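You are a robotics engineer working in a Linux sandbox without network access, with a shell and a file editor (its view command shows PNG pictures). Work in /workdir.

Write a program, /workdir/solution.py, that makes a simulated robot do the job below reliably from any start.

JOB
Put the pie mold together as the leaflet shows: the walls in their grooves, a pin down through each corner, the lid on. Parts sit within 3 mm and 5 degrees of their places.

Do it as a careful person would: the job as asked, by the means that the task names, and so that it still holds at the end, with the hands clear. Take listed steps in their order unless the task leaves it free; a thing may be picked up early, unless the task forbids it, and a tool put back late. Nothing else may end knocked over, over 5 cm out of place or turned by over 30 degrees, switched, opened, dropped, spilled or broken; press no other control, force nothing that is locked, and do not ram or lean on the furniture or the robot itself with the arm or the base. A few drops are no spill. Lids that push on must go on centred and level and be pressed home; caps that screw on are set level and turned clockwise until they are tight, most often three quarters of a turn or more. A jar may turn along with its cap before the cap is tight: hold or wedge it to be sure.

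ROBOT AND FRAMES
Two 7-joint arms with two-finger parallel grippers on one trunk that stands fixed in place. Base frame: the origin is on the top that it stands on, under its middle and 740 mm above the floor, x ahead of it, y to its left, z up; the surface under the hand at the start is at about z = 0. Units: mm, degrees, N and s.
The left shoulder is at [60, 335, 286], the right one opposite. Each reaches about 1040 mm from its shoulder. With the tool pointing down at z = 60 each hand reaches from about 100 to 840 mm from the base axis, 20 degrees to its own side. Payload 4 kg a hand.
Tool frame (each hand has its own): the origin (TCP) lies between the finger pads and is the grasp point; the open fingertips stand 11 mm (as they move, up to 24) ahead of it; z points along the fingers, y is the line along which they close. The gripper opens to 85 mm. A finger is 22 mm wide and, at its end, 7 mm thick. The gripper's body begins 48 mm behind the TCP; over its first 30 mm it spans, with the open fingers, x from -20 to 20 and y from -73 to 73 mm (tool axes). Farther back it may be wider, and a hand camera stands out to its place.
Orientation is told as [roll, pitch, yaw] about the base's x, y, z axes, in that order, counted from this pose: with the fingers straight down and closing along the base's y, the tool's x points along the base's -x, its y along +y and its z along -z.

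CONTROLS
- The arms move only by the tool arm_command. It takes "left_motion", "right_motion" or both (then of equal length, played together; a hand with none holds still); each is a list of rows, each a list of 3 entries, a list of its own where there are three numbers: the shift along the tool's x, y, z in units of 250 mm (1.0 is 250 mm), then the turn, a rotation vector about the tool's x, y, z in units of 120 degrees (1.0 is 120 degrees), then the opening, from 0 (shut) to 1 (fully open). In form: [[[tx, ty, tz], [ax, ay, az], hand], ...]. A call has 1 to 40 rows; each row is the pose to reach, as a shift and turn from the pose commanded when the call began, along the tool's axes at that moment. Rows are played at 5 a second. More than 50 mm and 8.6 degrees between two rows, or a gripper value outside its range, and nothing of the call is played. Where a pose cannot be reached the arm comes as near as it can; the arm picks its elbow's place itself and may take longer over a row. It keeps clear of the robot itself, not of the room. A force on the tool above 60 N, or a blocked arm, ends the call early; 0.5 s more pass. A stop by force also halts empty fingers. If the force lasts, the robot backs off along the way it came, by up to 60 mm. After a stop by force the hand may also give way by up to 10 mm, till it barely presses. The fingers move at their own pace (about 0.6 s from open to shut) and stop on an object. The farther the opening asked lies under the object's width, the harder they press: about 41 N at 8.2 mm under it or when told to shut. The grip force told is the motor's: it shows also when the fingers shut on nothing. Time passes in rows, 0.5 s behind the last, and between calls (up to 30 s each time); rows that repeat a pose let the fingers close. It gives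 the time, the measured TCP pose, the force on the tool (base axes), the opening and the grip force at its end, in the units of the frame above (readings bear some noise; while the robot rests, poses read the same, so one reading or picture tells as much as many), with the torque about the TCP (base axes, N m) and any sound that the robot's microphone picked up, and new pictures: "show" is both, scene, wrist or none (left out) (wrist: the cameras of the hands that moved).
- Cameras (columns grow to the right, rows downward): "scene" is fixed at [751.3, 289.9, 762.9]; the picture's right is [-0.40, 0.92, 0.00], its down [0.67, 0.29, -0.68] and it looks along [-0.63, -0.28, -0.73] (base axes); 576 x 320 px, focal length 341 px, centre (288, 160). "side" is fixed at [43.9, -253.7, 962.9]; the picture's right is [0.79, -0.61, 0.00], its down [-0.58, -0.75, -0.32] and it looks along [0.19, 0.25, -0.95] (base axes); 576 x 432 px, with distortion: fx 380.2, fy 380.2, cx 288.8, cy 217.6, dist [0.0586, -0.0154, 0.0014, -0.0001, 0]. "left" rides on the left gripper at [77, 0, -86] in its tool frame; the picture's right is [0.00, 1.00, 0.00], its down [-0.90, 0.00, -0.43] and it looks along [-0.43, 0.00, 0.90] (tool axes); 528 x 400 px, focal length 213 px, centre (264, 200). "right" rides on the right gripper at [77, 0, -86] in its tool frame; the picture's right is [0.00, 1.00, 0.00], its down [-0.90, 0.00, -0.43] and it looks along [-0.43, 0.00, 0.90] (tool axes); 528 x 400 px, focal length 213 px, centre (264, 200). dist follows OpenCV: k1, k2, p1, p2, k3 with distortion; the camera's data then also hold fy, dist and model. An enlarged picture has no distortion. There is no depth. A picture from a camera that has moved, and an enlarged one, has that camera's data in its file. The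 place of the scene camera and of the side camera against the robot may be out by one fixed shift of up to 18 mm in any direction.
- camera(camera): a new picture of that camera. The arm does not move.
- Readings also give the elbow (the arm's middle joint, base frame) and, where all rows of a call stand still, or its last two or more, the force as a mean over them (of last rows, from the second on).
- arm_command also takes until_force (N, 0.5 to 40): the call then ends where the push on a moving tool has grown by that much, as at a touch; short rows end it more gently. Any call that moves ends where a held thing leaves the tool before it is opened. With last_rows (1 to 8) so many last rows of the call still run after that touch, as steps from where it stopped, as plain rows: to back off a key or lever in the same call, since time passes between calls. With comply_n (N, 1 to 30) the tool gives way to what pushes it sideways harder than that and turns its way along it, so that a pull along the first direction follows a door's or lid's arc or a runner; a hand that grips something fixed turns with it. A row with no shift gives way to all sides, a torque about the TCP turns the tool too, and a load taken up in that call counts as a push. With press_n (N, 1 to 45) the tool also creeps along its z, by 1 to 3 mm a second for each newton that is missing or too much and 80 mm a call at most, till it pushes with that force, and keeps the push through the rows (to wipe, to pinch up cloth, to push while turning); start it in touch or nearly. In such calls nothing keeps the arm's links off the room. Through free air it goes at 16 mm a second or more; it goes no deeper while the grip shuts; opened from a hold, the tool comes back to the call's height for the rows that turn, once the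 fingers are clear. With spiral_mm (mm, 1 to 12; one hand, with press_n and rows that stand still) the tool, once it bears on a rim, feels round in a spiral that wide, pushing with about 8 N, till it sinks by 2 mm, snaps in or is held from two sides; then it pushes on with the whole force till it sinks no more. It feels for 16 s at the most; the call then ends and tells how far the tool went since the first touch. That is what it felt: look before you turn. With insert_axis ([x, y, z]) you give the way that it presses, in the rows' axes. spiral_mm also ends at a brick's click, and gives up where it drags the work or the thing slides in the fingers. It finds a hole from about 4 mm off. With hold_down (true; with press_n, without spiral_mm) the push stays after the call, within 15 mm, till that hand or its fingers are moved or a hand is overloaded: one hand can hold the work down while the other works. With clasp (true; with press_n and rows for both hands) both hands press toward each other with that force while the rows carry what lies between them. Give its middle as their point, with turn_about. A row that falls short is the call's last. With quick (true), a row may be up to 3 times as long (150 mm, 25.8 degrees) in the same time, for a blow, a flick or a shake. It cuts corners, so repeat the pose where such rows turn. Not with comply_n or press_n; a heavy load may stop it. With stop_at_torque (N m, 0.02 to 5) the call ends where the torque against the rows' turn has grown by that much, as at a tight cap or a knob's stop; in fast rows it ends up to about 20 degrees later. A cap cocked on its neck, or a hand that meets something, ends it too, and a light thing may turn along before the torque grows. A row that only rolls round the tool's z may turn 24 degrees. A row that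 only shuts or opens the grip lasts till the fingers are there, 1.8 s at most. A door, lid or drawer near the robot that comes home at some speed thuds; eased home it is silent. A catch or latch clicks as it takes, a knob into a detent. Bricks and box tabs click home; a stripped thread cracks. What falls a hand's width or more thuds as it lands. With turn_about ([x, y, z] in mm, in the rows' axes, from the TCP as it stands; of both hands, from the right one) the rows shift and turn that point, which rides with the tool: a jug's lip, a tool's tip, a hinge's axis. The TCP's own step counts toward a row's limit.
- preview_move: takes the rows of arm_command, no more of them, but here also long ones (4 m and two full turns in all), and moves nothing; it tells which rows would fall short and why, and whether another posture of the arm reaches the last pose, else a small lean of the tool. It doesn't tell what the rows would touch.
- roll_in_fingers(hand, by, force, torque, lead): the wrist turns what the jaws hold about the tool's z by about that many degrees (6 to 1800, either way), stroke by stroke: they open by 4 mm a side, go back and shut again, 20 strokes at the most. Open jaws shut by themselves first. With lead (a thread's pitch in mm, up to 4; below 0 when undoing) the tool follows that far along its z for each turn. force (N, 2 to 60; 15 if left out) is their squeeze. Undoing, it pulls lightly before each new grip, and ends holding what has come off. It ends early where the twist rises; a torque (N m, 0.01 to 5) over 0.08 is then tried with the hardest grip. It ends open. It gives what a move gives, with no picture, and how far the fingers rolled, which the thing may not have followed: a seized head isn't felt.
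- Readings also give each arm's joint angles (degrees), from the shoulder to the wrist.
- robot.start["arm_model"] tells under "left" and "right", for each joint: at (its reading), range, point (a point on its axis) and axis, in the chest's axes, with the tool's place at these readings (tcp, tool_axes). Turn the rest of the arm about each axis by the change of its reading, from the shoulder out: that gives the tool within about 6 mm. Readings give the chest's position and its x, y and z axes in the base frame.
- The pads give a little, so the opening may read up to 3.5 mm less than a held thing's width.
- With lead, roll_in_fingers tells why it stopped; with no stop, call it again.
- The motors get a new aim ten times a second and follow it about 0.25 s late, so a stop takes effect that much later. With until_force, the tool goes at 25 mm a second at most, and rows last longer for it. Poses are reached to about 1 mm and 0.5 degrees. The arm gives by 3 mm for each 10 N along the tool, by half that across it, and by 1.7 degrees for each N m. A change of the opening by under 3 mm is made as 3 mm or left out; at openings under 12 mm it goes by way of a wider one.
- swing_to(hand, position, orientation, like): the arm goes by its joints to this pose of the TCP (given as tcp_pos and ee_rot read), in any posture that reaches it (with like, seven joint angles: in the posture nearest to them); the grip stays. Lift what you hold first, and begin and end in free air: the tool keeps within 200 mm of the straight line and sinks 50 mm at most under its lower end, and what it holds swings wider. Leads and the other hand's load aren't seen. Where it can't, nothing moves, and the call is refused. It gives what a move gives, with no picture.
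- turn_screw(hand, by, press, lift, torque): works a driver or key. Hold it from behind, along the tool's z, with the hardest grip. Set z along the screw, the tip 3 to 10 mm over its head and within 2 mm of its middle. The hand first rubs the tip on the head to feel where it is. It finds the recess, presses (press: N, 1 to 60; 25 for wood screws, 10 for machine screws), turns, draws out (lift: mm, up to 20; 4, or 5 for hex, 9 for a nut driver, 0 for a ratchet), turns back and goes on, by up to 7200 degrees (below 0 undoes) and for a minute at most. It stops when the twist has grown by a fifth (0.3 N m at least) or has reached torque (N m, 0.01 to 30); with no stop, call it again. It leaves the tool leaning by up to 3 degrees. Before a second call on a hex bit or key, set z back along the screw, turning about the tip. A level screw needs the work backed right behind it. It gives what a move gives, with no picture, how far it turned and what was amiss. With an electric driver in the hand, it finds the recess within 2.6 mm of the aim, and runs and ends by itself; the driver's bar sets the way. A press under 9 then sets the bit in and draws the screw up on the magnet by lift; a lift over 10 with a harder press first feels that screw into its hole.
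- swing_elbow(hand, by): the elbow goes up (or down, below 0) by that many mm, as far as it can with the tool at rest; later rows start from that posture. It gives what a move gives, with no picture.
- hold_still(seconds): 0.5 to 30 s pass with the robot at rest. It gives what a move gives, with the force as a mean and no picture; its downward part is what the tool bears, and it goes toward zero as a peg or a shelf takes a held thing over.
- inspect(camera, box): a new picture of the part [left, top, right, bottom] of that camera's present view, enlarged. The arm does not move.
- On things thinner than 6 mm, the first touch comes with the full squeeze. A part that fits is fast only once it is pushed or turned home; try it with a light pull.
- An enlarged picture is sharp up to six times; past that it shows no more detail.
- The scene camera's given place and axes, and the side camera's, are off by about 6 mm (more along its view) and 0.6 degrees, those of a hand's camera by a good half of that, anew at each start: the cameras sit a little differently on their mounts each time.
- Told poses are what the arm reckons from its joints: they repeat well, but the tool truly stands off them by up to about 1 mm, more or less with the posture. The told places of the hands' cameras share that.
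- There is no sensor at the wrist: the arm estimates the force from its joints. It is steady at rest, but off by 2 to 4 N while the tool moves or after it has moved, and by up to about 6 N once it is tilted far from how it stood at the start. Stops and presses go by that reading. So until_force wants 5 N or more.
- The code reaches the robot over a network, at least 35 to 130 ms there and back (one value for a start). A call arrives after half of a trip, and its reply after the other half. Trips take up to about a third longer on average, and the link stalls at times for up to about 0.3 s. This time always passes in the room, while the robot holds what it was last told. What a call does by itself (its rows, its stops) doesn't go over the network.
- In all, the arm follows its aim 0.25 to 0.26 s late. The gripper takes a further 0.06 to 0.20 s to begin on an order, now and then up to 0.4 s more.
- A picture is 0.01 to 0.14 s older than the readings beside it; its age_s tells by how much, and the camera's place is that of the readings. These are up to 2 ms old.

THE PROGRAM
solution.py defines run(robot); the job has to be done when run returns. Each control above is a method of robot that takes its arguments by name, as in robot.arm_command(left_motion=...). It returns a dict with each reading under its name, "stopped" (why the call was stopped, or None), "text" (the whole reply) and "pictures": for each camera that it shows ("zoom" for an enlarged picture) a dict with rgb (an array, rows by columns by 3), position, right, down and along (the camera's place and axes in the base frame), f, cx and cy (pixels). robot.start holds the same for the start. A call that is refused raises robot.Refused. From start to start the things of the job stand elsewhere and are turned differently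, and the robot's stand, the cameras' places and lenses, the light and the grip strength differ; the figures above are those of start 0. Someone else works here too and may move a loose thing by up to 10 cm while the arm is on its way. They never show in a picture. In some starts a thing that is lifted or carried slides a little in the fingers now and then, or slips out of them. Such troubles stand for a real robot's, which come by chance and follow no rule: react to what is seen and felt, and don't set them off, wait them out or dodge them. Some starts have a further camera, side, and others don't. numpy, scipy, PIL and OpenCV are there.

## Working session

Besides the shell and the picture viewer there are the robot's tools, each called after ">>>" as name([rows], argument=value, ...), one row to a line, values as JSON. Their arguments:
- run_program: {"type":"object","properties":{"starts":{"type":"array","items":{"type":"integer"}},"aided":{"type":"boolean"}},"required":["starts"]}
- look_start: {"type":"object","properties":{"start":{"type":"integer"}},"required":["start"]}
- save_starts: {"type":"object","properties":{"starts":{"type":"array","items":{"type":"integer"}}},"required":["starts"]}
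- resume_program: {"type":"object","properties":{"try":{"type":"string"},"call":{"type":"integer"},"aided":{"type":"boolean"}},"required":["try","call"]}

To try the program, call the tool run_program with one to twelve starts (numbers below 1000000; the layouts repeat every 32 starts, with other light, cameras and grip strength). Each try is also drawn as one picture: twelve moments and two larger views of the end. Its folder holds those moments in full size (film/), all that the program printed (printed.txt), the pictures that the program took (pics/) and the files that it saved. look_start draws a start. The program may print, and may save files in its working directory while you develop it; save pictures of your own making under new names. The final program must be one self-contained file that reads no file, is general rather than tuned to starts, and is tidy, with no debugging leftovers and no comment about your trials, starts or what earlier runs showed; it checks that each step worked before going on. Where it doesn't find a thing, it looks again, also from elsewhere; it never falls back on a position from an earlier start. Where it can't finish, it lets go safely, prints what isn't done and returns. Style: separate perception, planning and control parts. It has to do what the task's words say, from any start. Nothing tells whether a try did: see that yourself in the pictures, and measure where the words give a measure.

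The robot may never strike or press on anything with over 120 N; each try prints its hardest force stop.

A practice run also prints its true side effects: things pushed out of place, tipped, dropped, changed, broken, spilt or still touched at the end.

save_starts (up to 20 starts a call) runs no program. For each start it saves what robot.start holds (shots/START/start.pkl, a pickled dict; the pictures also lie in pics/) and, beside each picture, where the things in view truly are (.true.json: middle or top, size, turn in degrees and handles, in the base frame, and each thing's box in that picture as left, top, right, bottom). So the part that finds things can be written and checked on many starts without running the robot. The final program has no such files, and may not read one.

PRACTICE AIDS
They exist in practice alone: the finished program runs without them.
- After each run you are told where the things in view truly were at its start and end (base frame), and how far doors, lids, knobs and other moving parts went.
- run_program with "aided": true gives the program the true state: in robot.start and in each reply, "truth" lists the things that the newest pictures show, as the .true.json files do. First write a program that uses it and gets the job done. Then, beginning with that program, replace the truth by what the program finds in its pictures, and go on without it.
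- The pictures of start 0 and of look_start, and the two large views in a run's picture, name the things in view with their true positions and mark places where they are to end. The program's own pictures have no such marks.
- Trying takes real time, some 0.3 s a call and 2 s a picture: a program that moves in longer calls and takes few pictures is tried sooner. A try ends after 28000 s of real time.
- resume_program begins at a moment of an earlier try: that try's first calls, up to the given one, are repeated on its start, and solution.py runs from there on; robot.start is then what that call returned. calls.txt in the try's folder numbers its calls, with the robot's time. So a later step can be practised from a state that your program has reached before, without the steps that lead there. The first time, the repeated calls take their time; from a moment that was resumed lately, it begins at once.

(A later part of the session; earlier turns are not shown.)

>>> run_program(starts=[53,56,50,54,55,57,58,59,61,62,51,60], aided=true)

```text
start 53: the program ran to its end; ended at 1027 s after 684 calls; force stops 0; side effects: none; picture: runs/025_start53/film.png
truly, at the start (base frame, mm): pie mold base middle [195.0, 76.0, 4.0], turned -93.0 degrees; long mold wall middle [245.0, 304.0, 41.0], turned 0.0 degrees; short mold wall middle [96.0, -165.0, 7.0], turned -119.0 degrees; long mold wall middle [245.0, 369.0, 41.0], turned 0.0 degrees; short mold wall middle [190.0, -286.0, 33.0], turned -33.0 degrees; corner pin middle [176.0, 241.0, 42.0], turned -90.0 degrees; corner pin middle [241.0, 241.0, 42.0], turned -90.0 degrees; corner pin middle [161.0, -79.0, 42.0], turned -90.0 degrees; corner pin middle [226.0, -79.0, 42.0], turned -90.0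 degrees; pie mold lid middle [307.0, -155.0, 24.0], turned -90.0 degrees; leaflet middle [494.0, 73.0, 133.0], turned -85.0 degrees; sweet bun middle [807.0, 109.0, 286.0]; sweet bun middle [822.0, -17.0, 284.0]; chocolate cookie middle [794.0, 129.0, 119.0], turned -96.0 degrees; cherry cookie middle [800.0, 39.0, 119.0], turned -78.0 degrees; chip cookie middle [807.0, -50.0, 119.0], turned -83.0 degrees
truly, at the end (base frame, mm): pie mold base middle [195.0, 76.0, 4.0], turned -93.0 degrees; long mold wall middle [235.0, 73.0, 37.0], turned 87.0 degrees; short mold wall middle [200.0, 157.0, 37.0], turned 176.0 degrees; long mold wall middle [154.0, 79.0, 37.0], turned -94.0 degrees; short mold wall middle [190.0, -5.0, 37.0], turned -4.0 degrees; corner pin middle [145.0, -6.0, 54.0], turned -64.0 degrees; corner pin middle [156.0, 164.0, 54.0], turned -93.0 degrees; corner pin middle [245.0, 158.0, 54.0], turned -62.0 degrees; corner pin middle [234.0, -12.0, 54.0], turned -96.0 degrees; pie mold lid middle [195.0, 78.0, 79.0], turned -94.0 degrees; mold parts board middle [245.0, -150.0, 17.0], turned -90.0 degrees; leaflet middle [494.0, 73.0, 133.0], turned -85.0 degrees; mold parts board middle [245.0, 310.0, 17.0], turned -90.0 degrees
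truly, parts that move: brown carton front top flap turns from 90 (shut) to 0 (open) degrees: 0 at the start, 0 to 0 on the way, 0 at the end; brown carton left top flap turns from 90 (shut) to 0 (open) degrees: 0 at the start, 0 to 0 on the way, 0 at the end; brown carton left wall turns from 90 (shut) to 0 (open) degrees: 2 at the start, 2 to 2 on the way, 2 at the end
the pie mold is together

start 56: the program ran to its end; ended at 1579 s after 981 calls; force stops 0; side effects: none; picture: runs/025_start56/film.png
truly, at the start (base frame, mm): pie mold base middle [254.0, 22.0, 4.0], turned -92.0 degrees; long mold wall middle [295.0, 254.0, 41.0], turned 0.0 degrees; short mold wall middle [245.0, -206.0, 41.0], turned 0.0 degrees; long mold wall middle [357.0, 373.0, 33.0], turned -7.0 degrees; short mold wall middle [143.0, -246.0, 7.0], turned -129.0 degrees; corner pin middle [226.0, 191.0, 42.0], turned -90.0 degrees; corner pin middle [291.0, 191.0, 42.0], turned -90.0 degrees; corner pin middle [211.0, -129.0, 42.0], turned -90.0 degrees; corner pin middle [276.0, -129.0, 42.0], turned -90.0 degrees; pie mold lid middle [357.0, -205.0, 24.0], turned -90.0 degrees; leaflet middle [548.0, 37.0, 133.0], turned -82.0 degrees; mold parts board middle [295.0, 260.0, 17.0], turned -90.0 degrees; mold parts board middle [295.0, -200.0, 17.0], turned -90.0 degrees; sweet bun middle [857.0, 59.0, 286.0]; chocolate cookie middle [844.0, 79.0, 119.0], turned -96.0 degrees
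truly, at the end (base frame, mm): pie mold base middle [254.0, 22.0, 4.0], turned -92.0 degrees; long mold wall middle [295.0, 21.0, 37.0], turned 88.0 degrees; short mold wall middle [252.0, -59.0, 37.0], turned -2.0 degrees; long mold wall middle [214.0, 24.0, 37.0], turned -92.0 degrees; short mold wall middle [257.0, 103.0, 37.0], turned 178.0 degrees; corner pin middle [212.0, 109.0, 54.0], turned -92.0 degrees; corner pin middle [301.0, 106.0, 54.0], turned -59.0 degrees; corner pin middle [207.0, -61.0, 54.0], turned 91.0 degrees; corner pin middle [297.0, -65.0, 54.0], turned -85.0 degrees; pie mold lid middle [256.0, 22.0, 79.0], turned -91.0 degrees; mold parts board middle [308.0, -205.0, 17.0], turned -85.0 degrees; leaflet middle [548.0, 37.0, 133.0], turned -82.0 degrees; mold parts board middle [295.0, 260.0, 17.0], turned -90.0 degrees
setback: the fingers missed a short wall
setback: the left arm was stopped: stopped in row 4 (left hand): the held thing left the tool; the commanded pose is now the measured one
setback: the fingers met something at a short wall
the pie mold is together

start 50: the program ran to its end; ended at 966 s after 682 calls; force stops 0; side effects: none; picture: runs/025_start50/film.png
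truly, at the start (base frame, mm): pie mold base middle [482.0, 58.0, 4.0], turned -170.0 degrees; long mold wall middle [582.0, 39.0, 33.0], turned -93.0 degrees; short mold wall middle [131.0, 173.0, 33.0], turned 152.0 degrees; long mold wall middle [801.0, -33.0, 41.0], turned -168.0 degrees; short mold wall middle [209.0, 58.0, 41.0], turned -90.0 degrees; corner pin middle [672.0, 106.0, 42.0], turned 179.0 degrees; corner pin middle [671.0, 41.0, 42.0], turned 179.0 degrees; corner pin middle [321.0, 89.0, 42.0], turned 180.0 degrees; corner pin middle [321.0, 24.0, 42.0], turned -180.0 degrees; pie mold lid middle [245.0, -57.0, 24.0], turned 180.0 degrees; leaflet middle [498.0, -246.0, 133.0], turned 172.0 degrees; mold parts board middle [250.0, 5.0, 17.0], turned 180.0 degrees
truly, at the end (base frame, mm): pie mold base middle [480.0, 58.0, 4.0], turned -171.0 degrees; long mold wall middle [474.0, 98.0, 37.0], turned -171.0 degrees; short mold wall middle [560.0, 71.0, 37.0], turned 100.0 degrees; long mold wall middle [487.0, 18.0, 37.0], turned 9.0 degrees; short mold wall middle [400.0, 45.0, 37.0], turned -81.0 degrees; corner pin middle [404.0, 1.0, 54.0], turned 130.0 degrees; corner pin middle [557.0, 116.0, 54.0], turned -140.0 degrees; corner pin middle [572.0, 28.0, 54.0], turned -169.0 degrees; corner pin middle [389.0, 88.0, 54.0], turned -139.0 degrees; pie mold lid middle [481.0, 57.0, 79.0], turned -171.0 degrees; mold parts board middle [250.0, 5.0, 17.0], turned 180.0 degrees; leaflet middle [498.0, -246.0, 133.0], turned 172.0 degrees; mold parts board middle [740.0, 35.0, 17.0], turned 179.0 degrees
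the pie mold is together

start 54: the program ran to its end; ended at 959 s after 659 calls; force stops 0; side effects: none; picture: runs/025_start54/film.png
truly, at the start (base frame, mm): pie mold base middle [267.0, 79.0, 4.0], turned -75.0 degrees; long mold wall middle [295.0, 304.0, 41.0], turned 0.0 degrees; short mold wall middle [101.0, -187.0, 33.0], turned 47.0 degrees; long mold wall middle [301.0, 353.0, 41.0], turned 171.0 degrees; short mold wall middle [321.0, -283.0, 33.0], turned -176.0 degrees; corner pin middle [226.0, 241.0, 42.0], turned -90.0 degrees; corner pin middle [291.0, 241.0, 42.0], turned -90.0 degrees; corner pin middle [211.0, -79.0, 42.0], turned -90.0 degrees; corner pin middle [276.0, -79.0, 42.0], turned -90.0 degrees; pie mold lid middle [361.0, -202.0, 24.0], turned -7.0 degrees; leaflet middle [523.0, 87.0, 133.0], turned -88.0 degrees; mold parts board middle [295.0, -150.0, 17.0], turned -90.0 degrees; mold parts board middle [295.0, 310.0, 17.0], turned -90.0 degrees
truly, at the end (base frame, mm): pie mold base middle [267.0, 79.0, 4.0], turned -75.0 degrees; long mold wall middle [227.0, 68.0, 37.0], turned -75.0 degrees; short mold wall middle [287.0, 0.0, 37.0], turned 15.0 degrees; long mold wall middle [306.0, 89.0, 37.0], turned 105.0 degrees; short mold wall middle [246.0, 157.0, 37.0], turned -165.0 degrees; corner pin middle [202.0, 149.0, 54.0], turned -75.0 degrees; corner pin middle [289.0, 173.0, 54.0], turned -75.0 degrees; corner pin middle [245.0, -15.0, 54.0], turned -75.0 degrees; corner pin middle [332.0, 7.0, 54.0], turned -75.0 degrees; pie mold lid middle [268.0, 80.0, 79.0], turned 105.0 degrees; leaflet middle [523.0, 87.0, 133.0], turned -88.0 degrees; mold parts board middle [295.0,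 -150.0, 17.0], turned -90.0 degrees; mold parts board middle [295.0, 310.0, 17.0], turned -90.0 degrees
the pie mold is together

start 55: the program ran to its end; ended at 1173 s after 788 calls; force stops 0; side effects: none; picture: runs/025_start55/film.png
truly, at the start (base frame, mm): pie mold base middle [230.0, 73.0, 4.0], turned -93.0 degrees; long mold wall middle [377.0, 215.0, 41.0], turned -97.0 degrees; short mold wall middle [242.0, -189.0, 41.0], turned -3.0 degrees; long mold wall middle [268.0, 482.0, 10.0], turned -143.0 degrees; short mold wall middle [297.0, -286.0, 33.0], turned -31.0 degrees; corner pin middle [226.0, 241.0, 42.0], turned -90.0 degrees; corner pin middle [291.0, 241.0, 42.0], turned -90.0 degrees; corner pin middle [211.0, -79.0, 42.0], turned -90.0 degrees; corner pin middle [276.0, -79.0, 42.0], turned -90.0 degrees; pie mold lid middle [357.0, -155.0, 24.0], turned -90.0 degrees; leaflet middle [523.0, 26.0, 133.0], turned -90.0 degrees; mold parts board middle [295.0, 310.0, 17.0], turned -90.0 degrees; mold parts board middle [295.0, -150.0, 17.0], turned -90.0 degrees; chocolate cookie middle [844.0, 129.0, 119.0], turned -96.0 degrees; sweet bun middle [857.0, 109.0, 286.0]; cherry cookie middle [850.0, 40.0, 119.0], turned -78.0 degrees
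truly, at the end (base frame, mm): pie mold base middle [230.0, 73.0, 4.0], turned -93.0 degrees; long mold wall middle [189.0, 74.0, 37.0], turned -94.0 degrees; short mold wall middle [235.0, 153.0, 37.0], turned 177.0 degrees; long mold wall middle [270.0, 70.0, 37.0], turned 87.0 degrees; short mold wall middle [225.0, -8.0, 37.0], turned -3.0 degrees; corner pin middle [279.0, 155.0, 54.0], turned -62.0 degrees; corner pin middle [181.0, -10.0, 54.0], turned -92.0 degrees; corner pin middle [190.0, 160.0, 54.0], turned 89.0 degrees; corner pin middle [269.0, -14.0, 54.0], turned -92.0 degrees; pie mold lid middle [231.0, 73.0, 79.0], turned -93.0 degrees; mold parts board middle [295.0, -150.0, 17.0], turned -90.0 degrees; leaflet middle [523.0, 26.0, 133.0], turned -90.0 degrees; mold parts board middle [295.0, 310.0, 17.0], turned -90.0 degrees
setback: the left arm was stopped: stopped in row 14 (left hand): the held thing left the tool; the commanded pose is now the measured one
the pie mold is together

start 57: the program ran to its end; ended at 1615 s after 1127 calls; force stops 0; side effects: none; picture: runs/025_start57/film.png
truly, at the start (base frame, mm): pie mold base middle [253.0, 91.0, 4.0], turned -82.0 degrees; long mold wall middle [295.0, 304.0, 41.0], turned 0.0 degrees; short mold wall middle [180.0, -182.0, 39.0], turned -172.0 degrees; long mold wall middle [391.0, 395.0, 41.0], turned 167.0 degrees; short mold wall middle [320.0, -242.0, 41.0], turned 59.0 degrees; corner pin middle [226.0, 241.0, 42.0], turned -90.0 degrees; corner pin middle [291.0, 241.0, 42.0], turned -90.0 degrees; corner pin middle [211.0, -79.0, 42.0], turned -90.0 degrees; corner pin middle [276.0, -79.0, 42.0], turned -90.0 degrees; pie mold lid middle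 [373.0, -35.0, 23.0], turned -90.0 degrees; leaflet middle [546.0, 83.0, 133.0], turned -95.0 degrees; mold parts board middle [295.0, -150.0, 17.0], turned -90.0 degrees; mold parts board middle [295.0, 310.0, 17.0], turned -90.0 degrees; chocolate cookie middle [844.0, 129.0, 119.0], turned -96.0 degrees
truly, at the end (base frame, mm): pie mold base middle [253.0, 91.0, 4.0], turned -82.0 degrees; long mold wall middle [213.0, 85.0, 37.0], turned -82.0 degrees; short mold wall middle [242.0, 171.0, 37.0], turned -171.0 degrees; long mold wall middle [293.0, 97.0, 37.0], turned 98.0 degrees; short mold wall middle [264.0, 11.0, 37.0], turned 8.0 degrees; corner pin middle [285.0, 182.0, 54.0], turned -68.0 degrees; corner pin middle [221.0, 1.0, 54.0], turned -112.0 degrees; corner pin middle [197.0, 169.0, 54.0], turned -20.0 degrees; corner pin middle [308.0, 14.0, 54.0], turned -79.0 degrees; pie mold lid middle [254.0, 93.0, 79.0], turned -82.0 degrees; mold parts board middle [295.0, -150.0, 17.0], turned -90.0 degrees; leaflet middle [546.0, 83.0, 133.0], turned -95.0 degrees; mold parts board middle [295.0, 310.0, 17.0], turned -90.0 degrees
a long wall does not sit in its place
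setback: a part of the mold has gone from its place
the pie mold is together

start 58: the program ran to its end; ended at 1558 s after 1110 calls; force stops 0; side effects: none; picture: runs/025_start58/film.png
truly, at the start (base frame, mm): pie mold base middle [201.0, 139.0, 4.0], turned -97.0 degrees; long mold wall middle [245.0, 354.0, 41.0], turned 0.0 degrees; short mold wall middle [154.0, -119.0, 41.0], turned -173.0 degrees; long mold wall middle [300.0, 476.0, 33.0], turned -3.0 degrees; short mold wall middle [74.0, -197.0, 33.0], turned -32.0 degrees; corner pin middle [176.0, 291.0, 42.0], turned -90.0 degrees; corner pin middle [241.0, 291.0, 42.0], turned -90.0 degrees; corner pin middle [161.0, -29.0, 42.0], turned -90.0 degrees; corner pin middle [226.0, -29.0, 42.0], turned -90.0 degrees; pie mold lid middle [307.0, -105.0, 24.0], turned -90.0 degrees; mold parts board middle [245.0, -100.0, 17.0], turned -90.0 degrees; leaflet middle [496.0, 148.0, 133.0], turned -83.0 degrees; chocolate cookie middle [794.0, 179.0, 119.0], turned -96.0 degrees; mold parts board middle [245.0, 360.0, 17.0], turned -90.0 degrees
truly, at the end (base frame, mm): pie mold base middle [201.0, 138.0, 4.0], turned -97.0 degrees; long mold wall middle [241.0, 133.0, 37.0], turned 83.0 degrees; short mold wall middle [190.0, 57.0, 37.0], turned -7.0 degrees; long mold wall middle [160.0, 143.0, 37.0], turned -97.0 degrees; short mold wall middle [211.0, 218.0, 37.0], turned 173.0 degrees; corner pin middle [146.0, 59.0, 54.0], turned -85.0 degrees; corner pin middle [167.0, 228.0, 54.0], turned -93.0 degrees; corner pin middle [256.0, 217.0, 54.0], turned -68.0 degrees; corner pin middle [235.0, 48.0, 54.0], turned -97.0 degrees; pie mold lid middle [200.0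, 138.0, 79.0], turned -97.0 degrees; mold parts board middle [245.0, -100.0, 17.0], turned -90.0 degrees; leaflet middle [496.0, 148.0, 133.0], turned -83.0 degrees; mold parts board middle [245.0, 371.0, 17.0], turned -90.0 degrees
setback: the right arm was stopped: stopped in row 4 (right hand): the held thing left the tool; the commanded pose is now the measured one
setback: the right arm was stopped: stopped in row 4 (right hand): the held thing left the tool; the commanded pose is now the measured one
setback: the right arm was stopped: stopped in row 4 (right hand): the held thing left the tool; the commanded pose is now the measured one
setback: the right arm was stopped: stopped in row 4 (right hand): the held thing left the tool; the commanded pose is now the measured one
setback: the right arm was stopped: stopped in row 4 (right hand): the held thing left the tool; the commanded pose is now the measured one
the pie mold is together

start 59: the program ran to its end; ended at 931 s after 659 calls; force stops 0; side effects: none; picture: runs/025_start59/film.png
truly, at the start (base frame, mm): pie mold base middle [260.0, 86.0, 4.0], turned -75.0 degrees; long mold wall middle [388.0, 239.0, 41.0], turned 86.0 degrees; short mold wall middle [245.0, -156.0, 41.0], turned 0.0 degrees; long mold wall middle [343.0, 439.0, 33.0], turned 0.0 degrees; short mold wall middle [92.0, -182.0, 33.0], turned -114.0 degrees; corner pin middle [226.0, 240.0, 42.0], turned -90.0 degrees; corner pin middle [291.0, 241.0, 42.0], turned -90.0 degrees; corner pin middle [211.0, -79.0, 42.0], turned -90.0 degrees; corner pin middle [276.0, -79.0, 42.0], turned -90.0 degrees; pie mold lid middle [390.0, -203.0, 24.0], turned -6.0 degrees; leaflet middle [541.0, 102.0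, 133.0], turned -92.0 degrees; mold parts board middle [295.0, -150.0, 17.0], turned -90.0 degrees; mold parts board middle [295.0, 310.0, 17.0], turned -90.0 degrees; chip cookie middle [857.0, -50.0, 119.0], turned -83.0 degrees; sweet bun middle [872.0, -17.0, 284.0]; cherry cookie middle [850.0, 39.0, 119.0], turned -78.0 degrees
truly, at the end (base frame, mm): pie mold base middle [260.0, 86.0, 4.0], turned -75.0 degrees; long mold wall middle [299.0, 97.0, 37.0], turned 105.0 degrees; short mold wall middle [280.0, 8.0, 37.0], turned 15.0 degrees; long mold wall middle [221.0, 76.0, 37.0], turned -75.0 degrees; short mold wall middle [239.0, 165.0, 37.0], turned -165.0 degrees; corner pin middle [195.0, 158.0, 54.0], turned -105.0 degrees; corner pin middle [282.0, 181.0, 54.0], turned -75.0 degrees; corner pin middle [238.0, -8.0, 54.0], turned -74.0 degrees; corner pin middle [324.0, 16.0, 54.0], turned -105.0 degrees; pie mold lid middle [260.0, 88.0, 79.0], turned 105.0 degrees; mold parts board middle [295.0, -150.0, 17.0], turned -90.0 degrees; leaflet middle [541.0, 102.0, 133.0], turned -92.0 degrees; mold parts board middle [295.0, 310.0, 17.0], turned -90.0 degrees
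the pie mold is together

start 61: the program ran to its end; ended at 974 s after 666 calls; force stops 0; side effects: none; picture: runs/025_start61/film.png
truly, at the start (base frame, mm): pie mold base middle [265.0, 76.0, 4.0], turned -93.0 degrees; long mold wall middle [221.0, 190.0, 33.0], turned 179.0 degrees; short mold wall middle [245.0, -156.0, 41.0], turned 0.0 degrees; long mold wall middle [365.0, 372.0, 41.0], turned -81.0 degrees; short mold wall middle [185.0, -262.0, 33.0], turned -35.0 degrees; corner pin middle [226.0, 240.0, 42.0], turned -90.0 degrees; corner pin middle [291.0, 241.0, 42.0], turned -90.0 degrees; corner pin middle [211.0, -79.0, 42.0], turned -90.0 degrees; corner pin middle [276.0, -79.0, 42.0], turned -90.0 degrees; pie mold lid middle [361.0, -72.0, 24.0], turned 81.0 degrees; leaflet middle [547.0, 114.0, 133.0], turned -93.0 degrees; mold parts board middle [295.0, -150.0, 17.0], turned -90.0 degrees; mold parts board middle [295.0, 310.0, 17.0], turned -90.0 degrees; sweet bun middle [857.0, 109.0, 286.0]
truly, at the end (base frame, mm): pie mold base middle [265.0, 76.0, 4.0], turned -93.0 degrees; long mold wall middle [305.0, 74.0, 37.0], turned 87.0 degrees; short mold wall middle [261.0, -4.0, 37.0], turned -2.0 degrees; long mold wall middle [224.0, 79.0, 37.0], turned -93.0 degrees; short mold wall middle [269.0, 158.0, 37.0], turned 177.0 degrees; corner pin middle [224.0, 164.0, 54.0], turned -92.0 degrees; corner pin middle [304.0, -10.0, 54.0], turned -153.0 degrees; corner pin middle [216.0, -6.0, 54.0], turned -93.0 degrees; corner pin middle [312.0, 159.0, 54.0], turned -107.0 degrees; pie mold lid middle [265.0, 77.0, 79.0], turned 87.0 degrees; mold parts board middle [295.0, -150.0, 17.0], turned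 -90.0 degrees; leaflet middle [547.0, 114.0, 133.0], turned -93.0 degrees; mold parts board middle [295.0, 310.0, 17.0], turned -90.0 degrees
the pie mold is together

start 62: the program ran to its end; ended at 1077 s after 707 calls; force stops 0; side effects: none; picture: runs/025_start62/film.png
truly, at the start (base frame, mm): pie mold base middle [185.0, 137.0, 4.0], turned -65.0 degrees; long mold wall middle [245.0, 354.0, 41.0], turned 0.0 degrees; short mold wall middle [78.0, -140.0, 33.0], turned 8.0 degrees; long mold wall middle [246.0, 496.0, 33.0], turned -1.0 degrees; short mold wall middle [280.0, -240.0, 33.0], turned 45.0 degrees; corner pin middle [176.0, 291.0, 42.0], turned -90.0 degrees; corner pin middle [241.0, 291.0, 42.0], turned -90.0 degrees; corner pin middle [161.0, -29.0, 42.0], turned -90.0 degrees; corner pin middle [226.0, -29.0, 42.0], turned -90.0 degrees; pie mold lid middle [320.0, 22.0, 24.0], turned -69.0 degrees; leaflet middle [495.0, 130.0, 133.0], turned -90.0 degrees; mold parts board middle [245.0, -100.0, 17.0], turned -90.0 degrees; mold parts board middle [245.0, 360.0, 17.0], turned -90.0 degrees; chocolate cookie middle [794.0, 179.0, 119.0], turned -96.0 degrees; cherry cookie middle [800.0, 90.0, 119.0], turned -78.0 degrees
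truly, at the end (base frame, mm): pie mold base middle [185.0, 137.0, 4.0], turned -66.0 degrees; long mold wall middle [222.0, 154.0, 37.0], turned 115.0 degrees; short mold wall middle [218.0, 63.0, 37.0], turned 24.0 degrees; long mold wall middle [148.0, 119.0, 37.0], turned -66.0 degrees; short mold wall middle [152.0, 210.0, 37.0], turned -155.0 degrees; corner pin middle [179.0, 41.0, 54.0], turned -4.0 degrees; corner pin middle [190.0, 233.0, 54.0], turned -7.0 degrees; corner pin middle [109.0, 195.0, 54.0], turned 26.0 degrees; corner pin middle [261.0, 78.0, 54.0], turned -96.0 degrees; pie mold lid middle [186.0, 138.0, 79.0], turned -65.0 degrees; mold parts board middle [245.0, -100.0, 17.0], turned -90.0 degrees; leaflet middle [495.0, 130.0, 133.0], turned -90.0 degrees; mold parts board middle [245.0, 370.0, 17.0], turned -90.0 degrees
the pie mold is together

start 51: the program ran to its end; ended at 1153 s after 776 calls; force stops 0; side effects: none; picture: runs/025_start51/film.png
truly, at the start (base frame, mm): pie mold base middle [262.0, 14.0, 4.0], turned -89.0 degrees; long mold wall middle [377.0, 181.0, 41.0], turned 92.0 degrees; short mold wall middle [330.0, -278.0, 41.0], turned 80.0 degrees; long mold wall middle [307.0, 408.0, 12.0], turned 19.0 degrees; short mold wall middle [258.0, -343.0, 7.0], turned 24.0 degrees; corner pin middle [226.0, 190.0, 42.0], turned -90.0 degrees; corner pin middle [291.0, 191.0, 42.0], turned -90.0 degrees; corner pin middle [211.0, -129.0, 42.0], turned -90.0 degrees; corner pin middle [276.0, -129.0, 42.0], turned -90.0 degrees; pie mold lid middle [374.0, -58.0, 21.0], turned -90.0 degrees; leaflet middle [548.0, -44.0, 133.0], turned -83.0 degrees; mold parts board middle [295.0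, -200.0, 17.0], turned -90.0 degrees; mold parts board middle [295.0, 260.0, 17.0], turned -90.0 degrees
truly, at the end (base frame, mm): pie mold base middle [262.0, 14.0, 4.0], turned -89.0 degrees; long mold wall middle [303.0, 15.0, 37.0], turned 91.0 degrees; short mold wall middle [261.0, 95.0, 37.0], turned -179.0 degrees; long mold wall middle [221.0, 13.0, 37.0], turned -89.0 degrees; short mold wall middle [263.0, -67.0, 37.0], turned 1.0 degrees; corner pin middle [218.0, -72.0, 54.0], turned -90.0 degrees; corner pin middle [305.0, 101.0, 54.0], turned -57.0 degrees; corner pin middle [215.0, 98.0, 54.0], turned -14.0 degrees; corner pin middle [308.0, -69.0, 54.0], turned -91.0 degrees; pie mold lid middle [263.0, 14.0, 79.0], turned -89.0 degrees; mold parts board middle [295.0, -200.0, 17.0], turned -90.0 degrees; leaflet middle [548.0, -44.0, 133.0], turned -83.0 degrees; mold parts board middle [295.0, 260.0, 17.0], turned -90.0 degrees
setback: no long wall is in reach
the pie mold is together

start 60: the program ran to its end; ended at 991 s after 685 calls; force stops 0; side effects: none; picture: runs/025_start60/film.png
truly, at the start (base frame, mm): pie mold base middle [267.0, 18.0, 4.0], turned -88.0 degrees; long mold wall middle [330.0, 119.0, 33.0], turned -6.0 degrees; short mold wall middle [263.0, -323.0, 12.0], turned -74.0 degrees; long mold wall middle [316.0, 284.0, 41.0], turned 177.0 degrees; short mold wall middle [170.0, -331.0, 33.0], turned 143.0 degrees; corner pin middle [226.0, 190.0, 42.0], turned -90.0 degrees; corner pin middle [291.0, 191.0, 42.0], turned -90.0 degrees; corner pin middle [211.0, -129.0, 42.0], turned -90.0 degrees; corner pin middle [276.0, -129.0, 42.0], turned -90.0 degrees; pie mold lid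 middle [374.0, -142.0, 24.0], turned -92.0 degrees; leaflet middle [548.0, 42.0, 133.0], turned -91.0 degrees; chocolate cookie middle [844.0, 79.0, 119.0], turned -96.0 degrees; cherry cookie middle [850.0, -11.0, 119.0], turned -78.0 degrees; chip cookie middle [857.0, -100.0, 119.0], turned -83.0 degrees; mold parts board middle [295.0, -200.0, 17.0], turned -90.0 degrees
truly, at the end (base frame, mm): pie mold base middle [267.0, 18.0, 4.0], turned -88.0 degrees; long mold wall middle [226.0, 17.0, 37.0], turned -88.0 degrees; short mold wall middle [264.0, 99.0, 37.0], turned -179.0 degrees; long mold wall middle [308.0, 19.0, 37.0], turned 92.0 degrees; short mold wall middle [270.0, -63.0, 37.0], turned 2.0 degrees; corner pin middle [309.0, 104.0, 54.0], turned -58.0 degrees; corner pin middle [315.0, -65.0, 54.0], turned -178.0 degrees; corner pin middle [220.0, 102.0, 54.0], turned -30.0 degrees; corner pin middle [226.0, -69.0, 54.0], turned -90.0 degrees; pie mold lid middle [267.0, 18.0, 79.0], turned -88.0 degrees; leaflet middle [548.0, 42.0, 133.0], turned -91.0 degrees; mold parts board middle [295.0, 260.0, 17.0], turned -90.0 degrees; mold parts board middle [295.0, -200.0, 17.0], turned -90.0 degrees
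the pie mold is together
```

```bash
cd /workdir && cat dev/L; grep -n -E "SETBACK|^ *[0-9]+ +[0-9]+ fit|grip|stopped|set down|taker|final" runs/025_start58/log.txt | cut -c1-190 | head -70
```

```text
#!/bin/bash
# L start [from] [to]  : compact log
d=$(ls -d /workdir/runs/*_start$1 | tail -1)
grep -vE "travel|snap|load held|stopped" $d/log.txt | awk -v a=${2:-0} -v b=${3:-99999} '$1>=a && $1<=b' | sed -E 's/ +/ /g; s/\[ /[/g; s/ \]/]/g; s/^ ?([0-9]+) [0-9]+/\1/' | cut -c1-${W:-170}
15:  59  33 fit long 0.48 [301.4 477.2  36.5] yaw=177.1 lean=5.3 <[1.4 1.2 3.5] 0 t0> left 2.7
23:  73  35   final long 0.65 [301.  476.4  32.4] yaw=176.7 lean=0.1 <[ 1.   0.4 -0.6] -0 t0>
25:  78  35   grip left 2.9 [ 1.9 -0.5 -1. ]
38:  97  40    stopped left stopped in row 12 (left hand): the force on the tool changed by as much as was asked; the commanded pose now lies on the row's line, as far along as the tool got 
39:  98  40    stopped left stopped in row 6 (left hand): the force on the tool changed by as much as was asked; the commanded pose now lies on the row's line, as far along as the tool got [
46: 111  40    stopped left stopped in row 10 (left hand): the force on the tool changed by as much as was asked; the commanded pose now lies on the row's line, as far along as the tool got 
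47: 112  40    stopped left stopped in row 4 (left hand): the force on the tool changed by as much as was asked; the commanded pose now lies on the row's line, as far along as the tool got [
54: 124  42 fit long 0.47 [246.3 362.2  40.1] yaw=0.4 lean=0.5 <[ 1.3  8.2 -0.9] -180 t0> left 3.4
62: 139  44   final long 0.64 [245.6 354.   41. ] yaw=179.9 lean=0.1 <[0.6 0.  0. ] -0 t0>
64: 144  44   grip right 2.9 [ 0.9  0.1 -0.1]
65: 145  44    stopped right stopped in row 4 (right hand): the held thing left the tool; the commanded pose is now the measured one [220.7 358.5 101.8] [ 1.1 -0.1 -0.5]
66: 145  44 SETBACK the right arm was stopped: stopped in row 4 (right hand): the held thing left the tool; the commanded pose is now the measured one
67: 148  44    stopped right out of reach [220.1 357.1 183. ] [ 2.3 -0.5  0. ]
86: 209  65 fit long 0.47 [244.2 353.9  39.9] yaw=179.7 lean=0.5 <[-0.8 -0.1 -1.1] -0 t0> right 5.0
94: 224  66   final long 0.63 [245.1 354.5  41.4] yaw=179.7 lean=0.2 <[0.1 0.5 0.4] -0 t0>
96: 229  66   grip right 2.9 [ 1.1 -0.5  0.9]
109: 248  70    stopped right stopped in row 16 (right hand): the force on the tool changed by as much as was asked; the commanded pose now lies on the row's line, as far along as the tool g
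110: 249  70    stopped right stopped in row 9 (right hand): the force on the tool changed by as much as was asked; the commanded pose now lies on the row's line, as far along as the tool go
117: 262  70    stopped right stopped in row 11 (right hand): the force on the tool changed by as much as was asked; the commanded pose now lies on the row's line, as far along as the tool g
125: 277  72 fit short 0.57 [ 154.2 -118.8   42.6] yaw=7.0 lean=0.2 <[0.2 0.2 1.6] 0 t0> left 3.4
133: 292  74   final short 0.74 [ 153.9 -119.3   41. ] yaw=6.9 lean=0.1 <[-0.1 -0.3 -0. ] -0 t0>
135: 298  74   grip left 2.9 [ 0.  -1.  -1.1]
166: 342  82    stopped left stopped in row 13 (left hand): the force on the tool changed by as much as was asked; the commanded pose now lies on the row's line, as far along as the tool got
167: 343  82    stopped left stopped in row 7 (left hand): the force on the tool changed by as much as was asked; the commanded pose now lies on the row's line, as far along as the tool got 
174: 356  83    stopped left stopped in row 10 (left hand): the force on the tool changed by as much as was asked; the commanded pose now lies on the row's line, as far along as the tool got
175: 357  83    stopped left stopped in row 5 (left hand): the force on the tool changed by as much as was asked; the commanded pose now lies on the row's line, as far along as the tool got 
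184: 370  85 fit short 0.63 [  73.6 -197.3   34.7] yaw=147.5 lean=1.4 <[-0.4 -0.3  1.7] -0 t0> left 5.4
192: 382  86   final short 0.72 [  73.8 -197.6   33.2] yaw=148.0 lean=0.2 <[-0.2 -0.6  0.2] 0 t0>
194: 387  86   grip left 2.9 [ 0.2 -0.1 -2.6]
225: 432 100    stopped left stopped in row 9 (left hand): the force on the tool changed by as much as was asked; the commanded pose now lies on the row's line, as far along as the tool got 
226: 433 100    stopped left stopped in row 6 (left hand): the force on the tool changed by as much as was asked; the commanded pose now lies on the row's line, as far along as the tool got 
233: 446 100    stopped left stopped in row 11 (left hand): the force on the tool changed by as much as was asked; the commanded pose now lies on the row's line, as far along as the tool got
234: 447 100    stopped left stopped in row 4 (left hand): the force on the tool changed by as much as was asked; the commanded pose now lies on the row's line, as far along as the tool got 
244: 461 124 fit pin 0.76 [226.6 -28.9  42. ] yaw=-0.0 lean=0.9 <[0.6 0.1 0. ] 0 t2> left 4.5
252: 473 132   final pin 0.85 [226.2 -29.2  41.9] yaw=-0.1 lean=1.6 <[ 0.2 -0.2 -0.1] 0 t2>
254: 478 132   grip left 13.7 [ 0.1  0.2 -0.7]
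269: 500 134    stopped left stopped in row 15 (left hand): the force on the tool changed by as much as was asked; the commanded pose now lies on the row's line, as far along as the tool got
279: 515 146 fit pin 0.59 [160.5 -28.6  42.1] yaw=0.1 lean=1.8 <[-0.5  0.4  0.1] 0 t2> left 4.9
287: 527 152   final pin 0.87 [160.6 -28.9  41.8] yaw=0.2 lean=2.3 <[-0.4  0.1 -0.2] 0 t2>
289: 532 152   grip left 13.7 [-0.4  0.5 -0.2]
314: 569 160 fit pin 0.79 [240.9 291.   42.1] yaw=-0.2 lean=1.5 <[  0.9 -12.    0.1] 0 t5> right 5.6
322: 585 163   final pin 0.83 [240.3 302.6  42. ] yaw=1.0 lean=4.8 <[ 0.3 -0.4 -0. ] 0 t5>
324: 593 163   grip right 13.7 [1.4 0.3 0.6]
350: 629 168 fit pin 0.61 [175.6 290.2  42.1] yaw=-0.1 lean=2.6 <[  1.6 -11.8   0.1] 0 t5> right 6.2
358: 642 169   final pin 0.79 [174.6 302.6  42. ] yaw=0.2 lean=4.9 <[ 0.6  0.6 -0. ] 0 t5>
360: 650 169   grip right 13.7 [ 2.  -0.9  1.5]
362: 653 169    stopped right stopped in row 4 (right hand): the held thing left the tool; the commanded pose is now the measured one [177.3 302.8 118.5] [ 2.   0.3 -1. ]
363: 653 169 SETBACK the right arm was stopped: stopped in row 4 (right hand): the held thing left the tool; the commanded pose is now the measured one
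386: 718 186 fit pin 0.60 [173.  302.3  42.1] yaw=0.1 lean=2.7 <[-1.   0.3  0.1] 0 t5> right 7.2
394: 734 187   final pin 0.80 [174.5 302.4  41.9] yaw=2.3 lean=4.6 <[ 0.5  0.4 -0.1] 0 t5>
396: 739 187   grip right 13.1 [ 1.5 -0.2  1.5]
398: 742 187    stopped right stopped in row 4 (right hand): the held thing left the tool; the commanded pose is now the measured one [176.3 302.1 118.2] [0.7 0.1 1. ]
399: 742 187 SETBACK the right arm was stopped: stopped in row 4 (right hand): the held thing left the tool; the commanded pose is now the measured one
422: 807 203 fit pin 0.77 [176.9 301.1  42.2] yaw=-0.5 lean=4.2 <[-0.1  0.1  0.2] 0 t4> right 6.5
430: 823 205   final pin 0.81 [176.7 300.9  41.8] yaw=0.3 lean=4.7 <[-0.3 -0.1 -0.2] 0 t4>
432: 828 205   grip right 13.1 [2.2 0.1 1.4]
447: 850 206    stopped right stopped in row 15 (right hand): the force on the tool changed by as much as was asked; the commanded pose now lies on the row's line, as far along as the tool g
460: 866 209 fit lid 0.73 [ 306.9 -105.    24.8] yaw=89.7 lean=0.7 <[-0.1  0.   0.8] -0 t0> right 1.7
468: 880 210   final lid 0.76 [ 307.3 -105.    23.8] yaw=89.9 lean=0.2 <[ 0.3 -0.  -0.2] -0 t0>
470: 888 210   grip right 23.6 [1.4 0.5 0.9]
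471: 889 210    stopped right stopped in row 4 (right hand): the held thing left the tool; the commanded pose is now the measured one [ 307.5 -104.3   78.1] [ 1.9 -1.3 -0.2]
472: 889 210 SETBACK the right arm was stopped: stopped in row 4 (right hand): the held thing left the tool; the commanded pose is now the measured one
495: 955 228 fit lid 0.70 [ 306.8 -104.6   25. ] yaw=89.7 lean=1.0 <[-0.2 -0.6  1. ] -0 t0> right 2.3
503: 972 229   final lid 0.76 [ 307.  -104.6   23.9] yaw=89.9 lean=0.5 <[ 0.  -0.6 -0.1] -0 t0>
505: 980 229   grip right 23.6 [ 1.1 -0.2  0.7]
506: 983 229    stopped right stopped in row 4 (right hand): the held thing left the tool; the commanded pose is now the measured one [280.8 -44.3 145.9] [1.1 1.4 1.5]
507: 983 229   travel right 10 [202. 137. 149.] [ 49.  20.  -4. 116.   2.  43. -57.] stopped in row 4 (right hand): the held thing left the tool; the commanded pose is now the measured one
508: 983 229 SETBACK the right arm was stopped: stopped in row 4 (right hand): the held thing left the tool; the commanded pose is now the measured one
531:1048 244 fit lid 0.71 [ 304.6 -101.4   24.9] yaw=89.6 lean=1.0 <[-0.4 -0.4  0.9] -0 t0> right 2.5
539:1064 245   final lid 0.77 [ 305.3 -101.7   23.6] yaw=89.8 lean=0.4 <[ 0.3 -0.7 -0.4] -0 t0>
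```

```bash
cd /workdir && grep -n -E "SETBACK|^ *[0-9]+ +[0-9]+ fit|grip|stopped|set down|taker|final" runs/025_start56/log.txt | cut -c1-190 | head -50
```

```text
15:  59  34 fit long 0.52 [355.5 372.6  33.6] yaw=173.4 lean=0.5 <[-1.5 -0.4  0.6] 0 t0> left 1.6
23:  73  35   final long 0.65 [356.4 372.2  33.5] yaw=173.4 lean=0.1 <[-0.6 -0.8  0.5] 0 t0>
25:  78  35   grip left 2.9 [-0.7  0.5  0.7]
38:  97  39    stopped left stopped in row 16 (left hand): the force on the tool changed by as much as was asked; the commanded pose now lies on the row's line, as far along as the tool got 
39:  98  39    stopped left stopped in row 8 (left hand): the force on the tool changed by as much as was asked; the commanded pose now lies on the row's line, as far along as the tool got [
46: 111  39    stopped left stopped in row 11 (left hand): the force on the tool changed by as much as was asked; the commanded pose now lies on the row's line, as far along as the tool got 
47: 112  39    stopped left stopped in row 4 (left hand): the force on the tool changed by as much as was asked; the commanded pose now lies on the row's line, as far along as the tool got [
54: 125  40 fit long 0.50 [294.  254.3  41.1] yaw=180.0 lean=0.2 <[-1.   0.3  0.1] -0 t0> right 3.2
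62: 140  42   final long 0.70 [295.1 254.1  41.3] yaw=-179.9 lean=0.1 <[0.1 0.1 0.3] 0 t0>
64: 148  42   grip right 2.9 [1.4 0.1 0.4]
77: 167  44    stopped right stopped in row 16 (right hand): the force on the tool changed by as much as was asked; the commanded pose now lies on the row's line, as far along as the tool go
78: 168  44    stopped right stopped in row 8 (right hand): the force on the tool changed by as much as was asked; the commanded pose now lies on the row's line, as far along as the tool got
85: 181  45    stopped right stopped in row 10 (right hand): the force on the tool changed by as much as was asked; the commanded pose now lies on the row's line, as far along as the tool go
93: 196  47 fit short 0.58 [ 244.7 -205.9   41.8] yaw=179.9 lean=0.9 <[-0.3  0.1  0.8] -0 t0> left 2.9
101: 212  49   final short 0.67 [ 245.  -205.8   41.4] yaw=179.8 lean=0.1 <[0.  0.2 0.4] -0 t0>
103: 217  49   grip left 2.9 [-0.2  1.  -1.1]
134: 258  58    stopped left stopped in row 14 (left hand): the force on the tool changed by as much as was asked; the commanded pose now lies on the row's line, as far along as the tool got
135: 259  58    stopped left stopped in row 8 (left hand): the force on the tool changed by as much as was asked; the commanded pose now lies on the row's line, as far along as the tool got 
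142: 272  59    stopped left stopped in row 10 (left hand): the force on the tool changed by as much as was asked; the commanded pose now lies on the row's line, as far along as the tool got
143: 273  59    stopped left stopped in row 5 (left hand): the force on the tool changed by as much as was asked; the commanded pose now lies on the row's line, as far along as the tool got 
152: 286  60 fit short 0.55 [ 142.8 -245.8    7.4] yaw=51.0 lean=80.1 <[-0.2  0.2  0.4] -0 t80> left 17.3
160: 300  62   final short 0.65 [ 142.9 -245.8    7.1] yaw=50.8 lean=80.0 <[-0.1  0.2  0.1] -0 t80>
162: 307  62    stopped left stopped in row 3 (left hand): the held thing left the tool; the commanded pose is now the measured one [ 153.2 -237.1   37.6] [-3.2  3.4  9.1]
163: 307  62   grip left 28.8 [-3.2  3.4  9.1]
164: 308  62 SETBACK the fingers missed a short wall
184: 373  80 fit short 0.52 [ 158.7 -271.6    6.2] yaw=49.8 lean=77.8 <[-1.3  0.4 -0.8] -0 t80> right 11.3
192: 391  82   final short 0.63 [ 159.4 -272.1    7.2] yaw=49.9 lean=80.1 <[-0.6 -0.1  0.2] -0 t80>
194: 399  82   grip left 66.0 [-1.   0.4  2. ]
195: 400 115   set down at [ 97. -90.  14.] -90.00000000000003
196: 402 115    stopped left stopped in row 4 (left hand): the held thing left the tool; the commanded pose is now the measured one [ 167.2 -247.6  136.6] [-1.3  0.4 -0.2]
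197: 402 115   travel left 23 [ 132. -106.  139.] [  67.   51.  -24.   64.   16.   72. -126.] stopped in row 4 (left hand): the held thing left the tool; the commanded pose is now the measur
198: 402 115 SETBACK the left arm was stopped: stopped in row 4 (left hand): the held thing left the tool; the commanded pose is now the measured one
218: 466 135 fit short 0.59 [ 155.2 -241.6    7.5] yaw=48.2 lean=80.3 <[-0.8  0.4  0.5] 0 t80> left 14.9
226: 479 137   final short 0.65 [ 155.2 -242.     7.2] yaw=47.9 lean=80.0 <[-0.8  0.   0.2] -0 t80>
227: 485 137    stopped left stopped in row 16 (left hand): the force on the tool changed by as much as was asked; the commanded pose now lies on the row's line, as far along as the tool got
228: 486 137    stopped left stopped in row 10 (left hand): the force on the tool changed by as much as was asked; the commanded pose now lies on the row's line, as far along as the tool got
230: 486 137 SETBACK the fingers met something at a short wall
231: 489 137    stopped left out of reach [ 182.8 -264.5  204.1] [-2.1  0.8 -0.1]
251: 550 158 fit short 0.58 [ 155.5 -241.6    8. ] yaw=48.1 lean=80.5 <[-0.5  0.4  1. ] 0 t80> left 15.9
259: 563 160   final short 0.63 [ 155.3 -242.2    7.2] yaw=47.9 lean=80.0 <[-0.7 -0.2  0.2] -0 t80>
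261: 568 160   grip left 66.4 [-0.9  1.1 -1.5]
262: 569 193   set down at [ 97. -90.  14.] -90.00000000000003
267: 577 194    stopped left stopped in row 19 (left hand): the force on the tool changed by as much as was asked; the commanded pose now lies on the row's line, as far along as the tool got
268: 578 194    stopped left stopped in row 6 (left hand): the force on the tool changed by as much as was asked; the commanded pose now lies on the row's line, as far along as the tool got 
270: 581 196 fit short 0.00 [130.3 -90.4   9.5] yaw=-90.0 lean=89.8 <[ 2.3 -0.4  2.5] -0 t80> left 3.3
278: 594 199   final short 0.65 [127.9 -90.    7.1] yaw=-90.0 lean=79.6 <[-0.1  0.   0.1] -0 t80>
280: 600 199   grip left 75.9 [0.  1.2 0. ]
285: 611 199   taker sees short 0.67 [340.7 -26.8 210.5] yaw=-179.8 lean=44.7 <[ 0.7 -0.8  0.5] 0 t45> [ 0.2 -0.6 -0.1 -0.1  0.1  0.4]
286: 611 199    snap 39 taker
288: 615 199   grip right 2.9 [0.4 0.8 0.5]
```

```bash
cd /workdir && ls runs/025_start58 | grep -v -E "pkl|state_" ; sed -n '142,150p;648,656p' runs/025_start58/calls.txt | cut -c1-420; grep -h "left the tool" runs/*/log.txt | grep " stopped " | grep -v travel | grep -v SETBACK | awk '{print $4,$8}' | sort | uniq -c; for d in runs/02[2-5]_*; do n=$(grep -c "SETBACK.*\(left the tool\|slipped\)" $d/log.txt); [ $n -gt 0 ] && echo $d $n; done
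```

```text
calls.txt
film
film.png
log.txt
pics
printed.txt
solution.py
142 205.3 s arm_command
143 206.0 s arm_command
144 208.0 s arm_command
145 209.6 s arm_command
146 211.2 s arm_command
147 212.0 s arm_command
148 213.3 s arm_command
149 217.4 s swing_to
150 220.0 s arm_command
648 944.6 s arm_command
649 945.4 s arm_command
650 947.3 s arm_command
651 948.4 s hold_still
652 948.4 s inspect
653 949.9 s arm_command
654 951.2 s arm_command
655 952.0 s arm_command
656 953.5 s arm_command
      2 left 1
      1 left 12
      1 left 14
      1 left 3
      3 left 4
      2 left 5
      2 left 6
      1 right 1
      1 right 15
      5 right 4
      2 right 5
runs/023_start24 1
runs/023_start31 2
runs/024_start50 2
runs/025_start55 1
runs/025_start56 1
runs/025_start58 5
```

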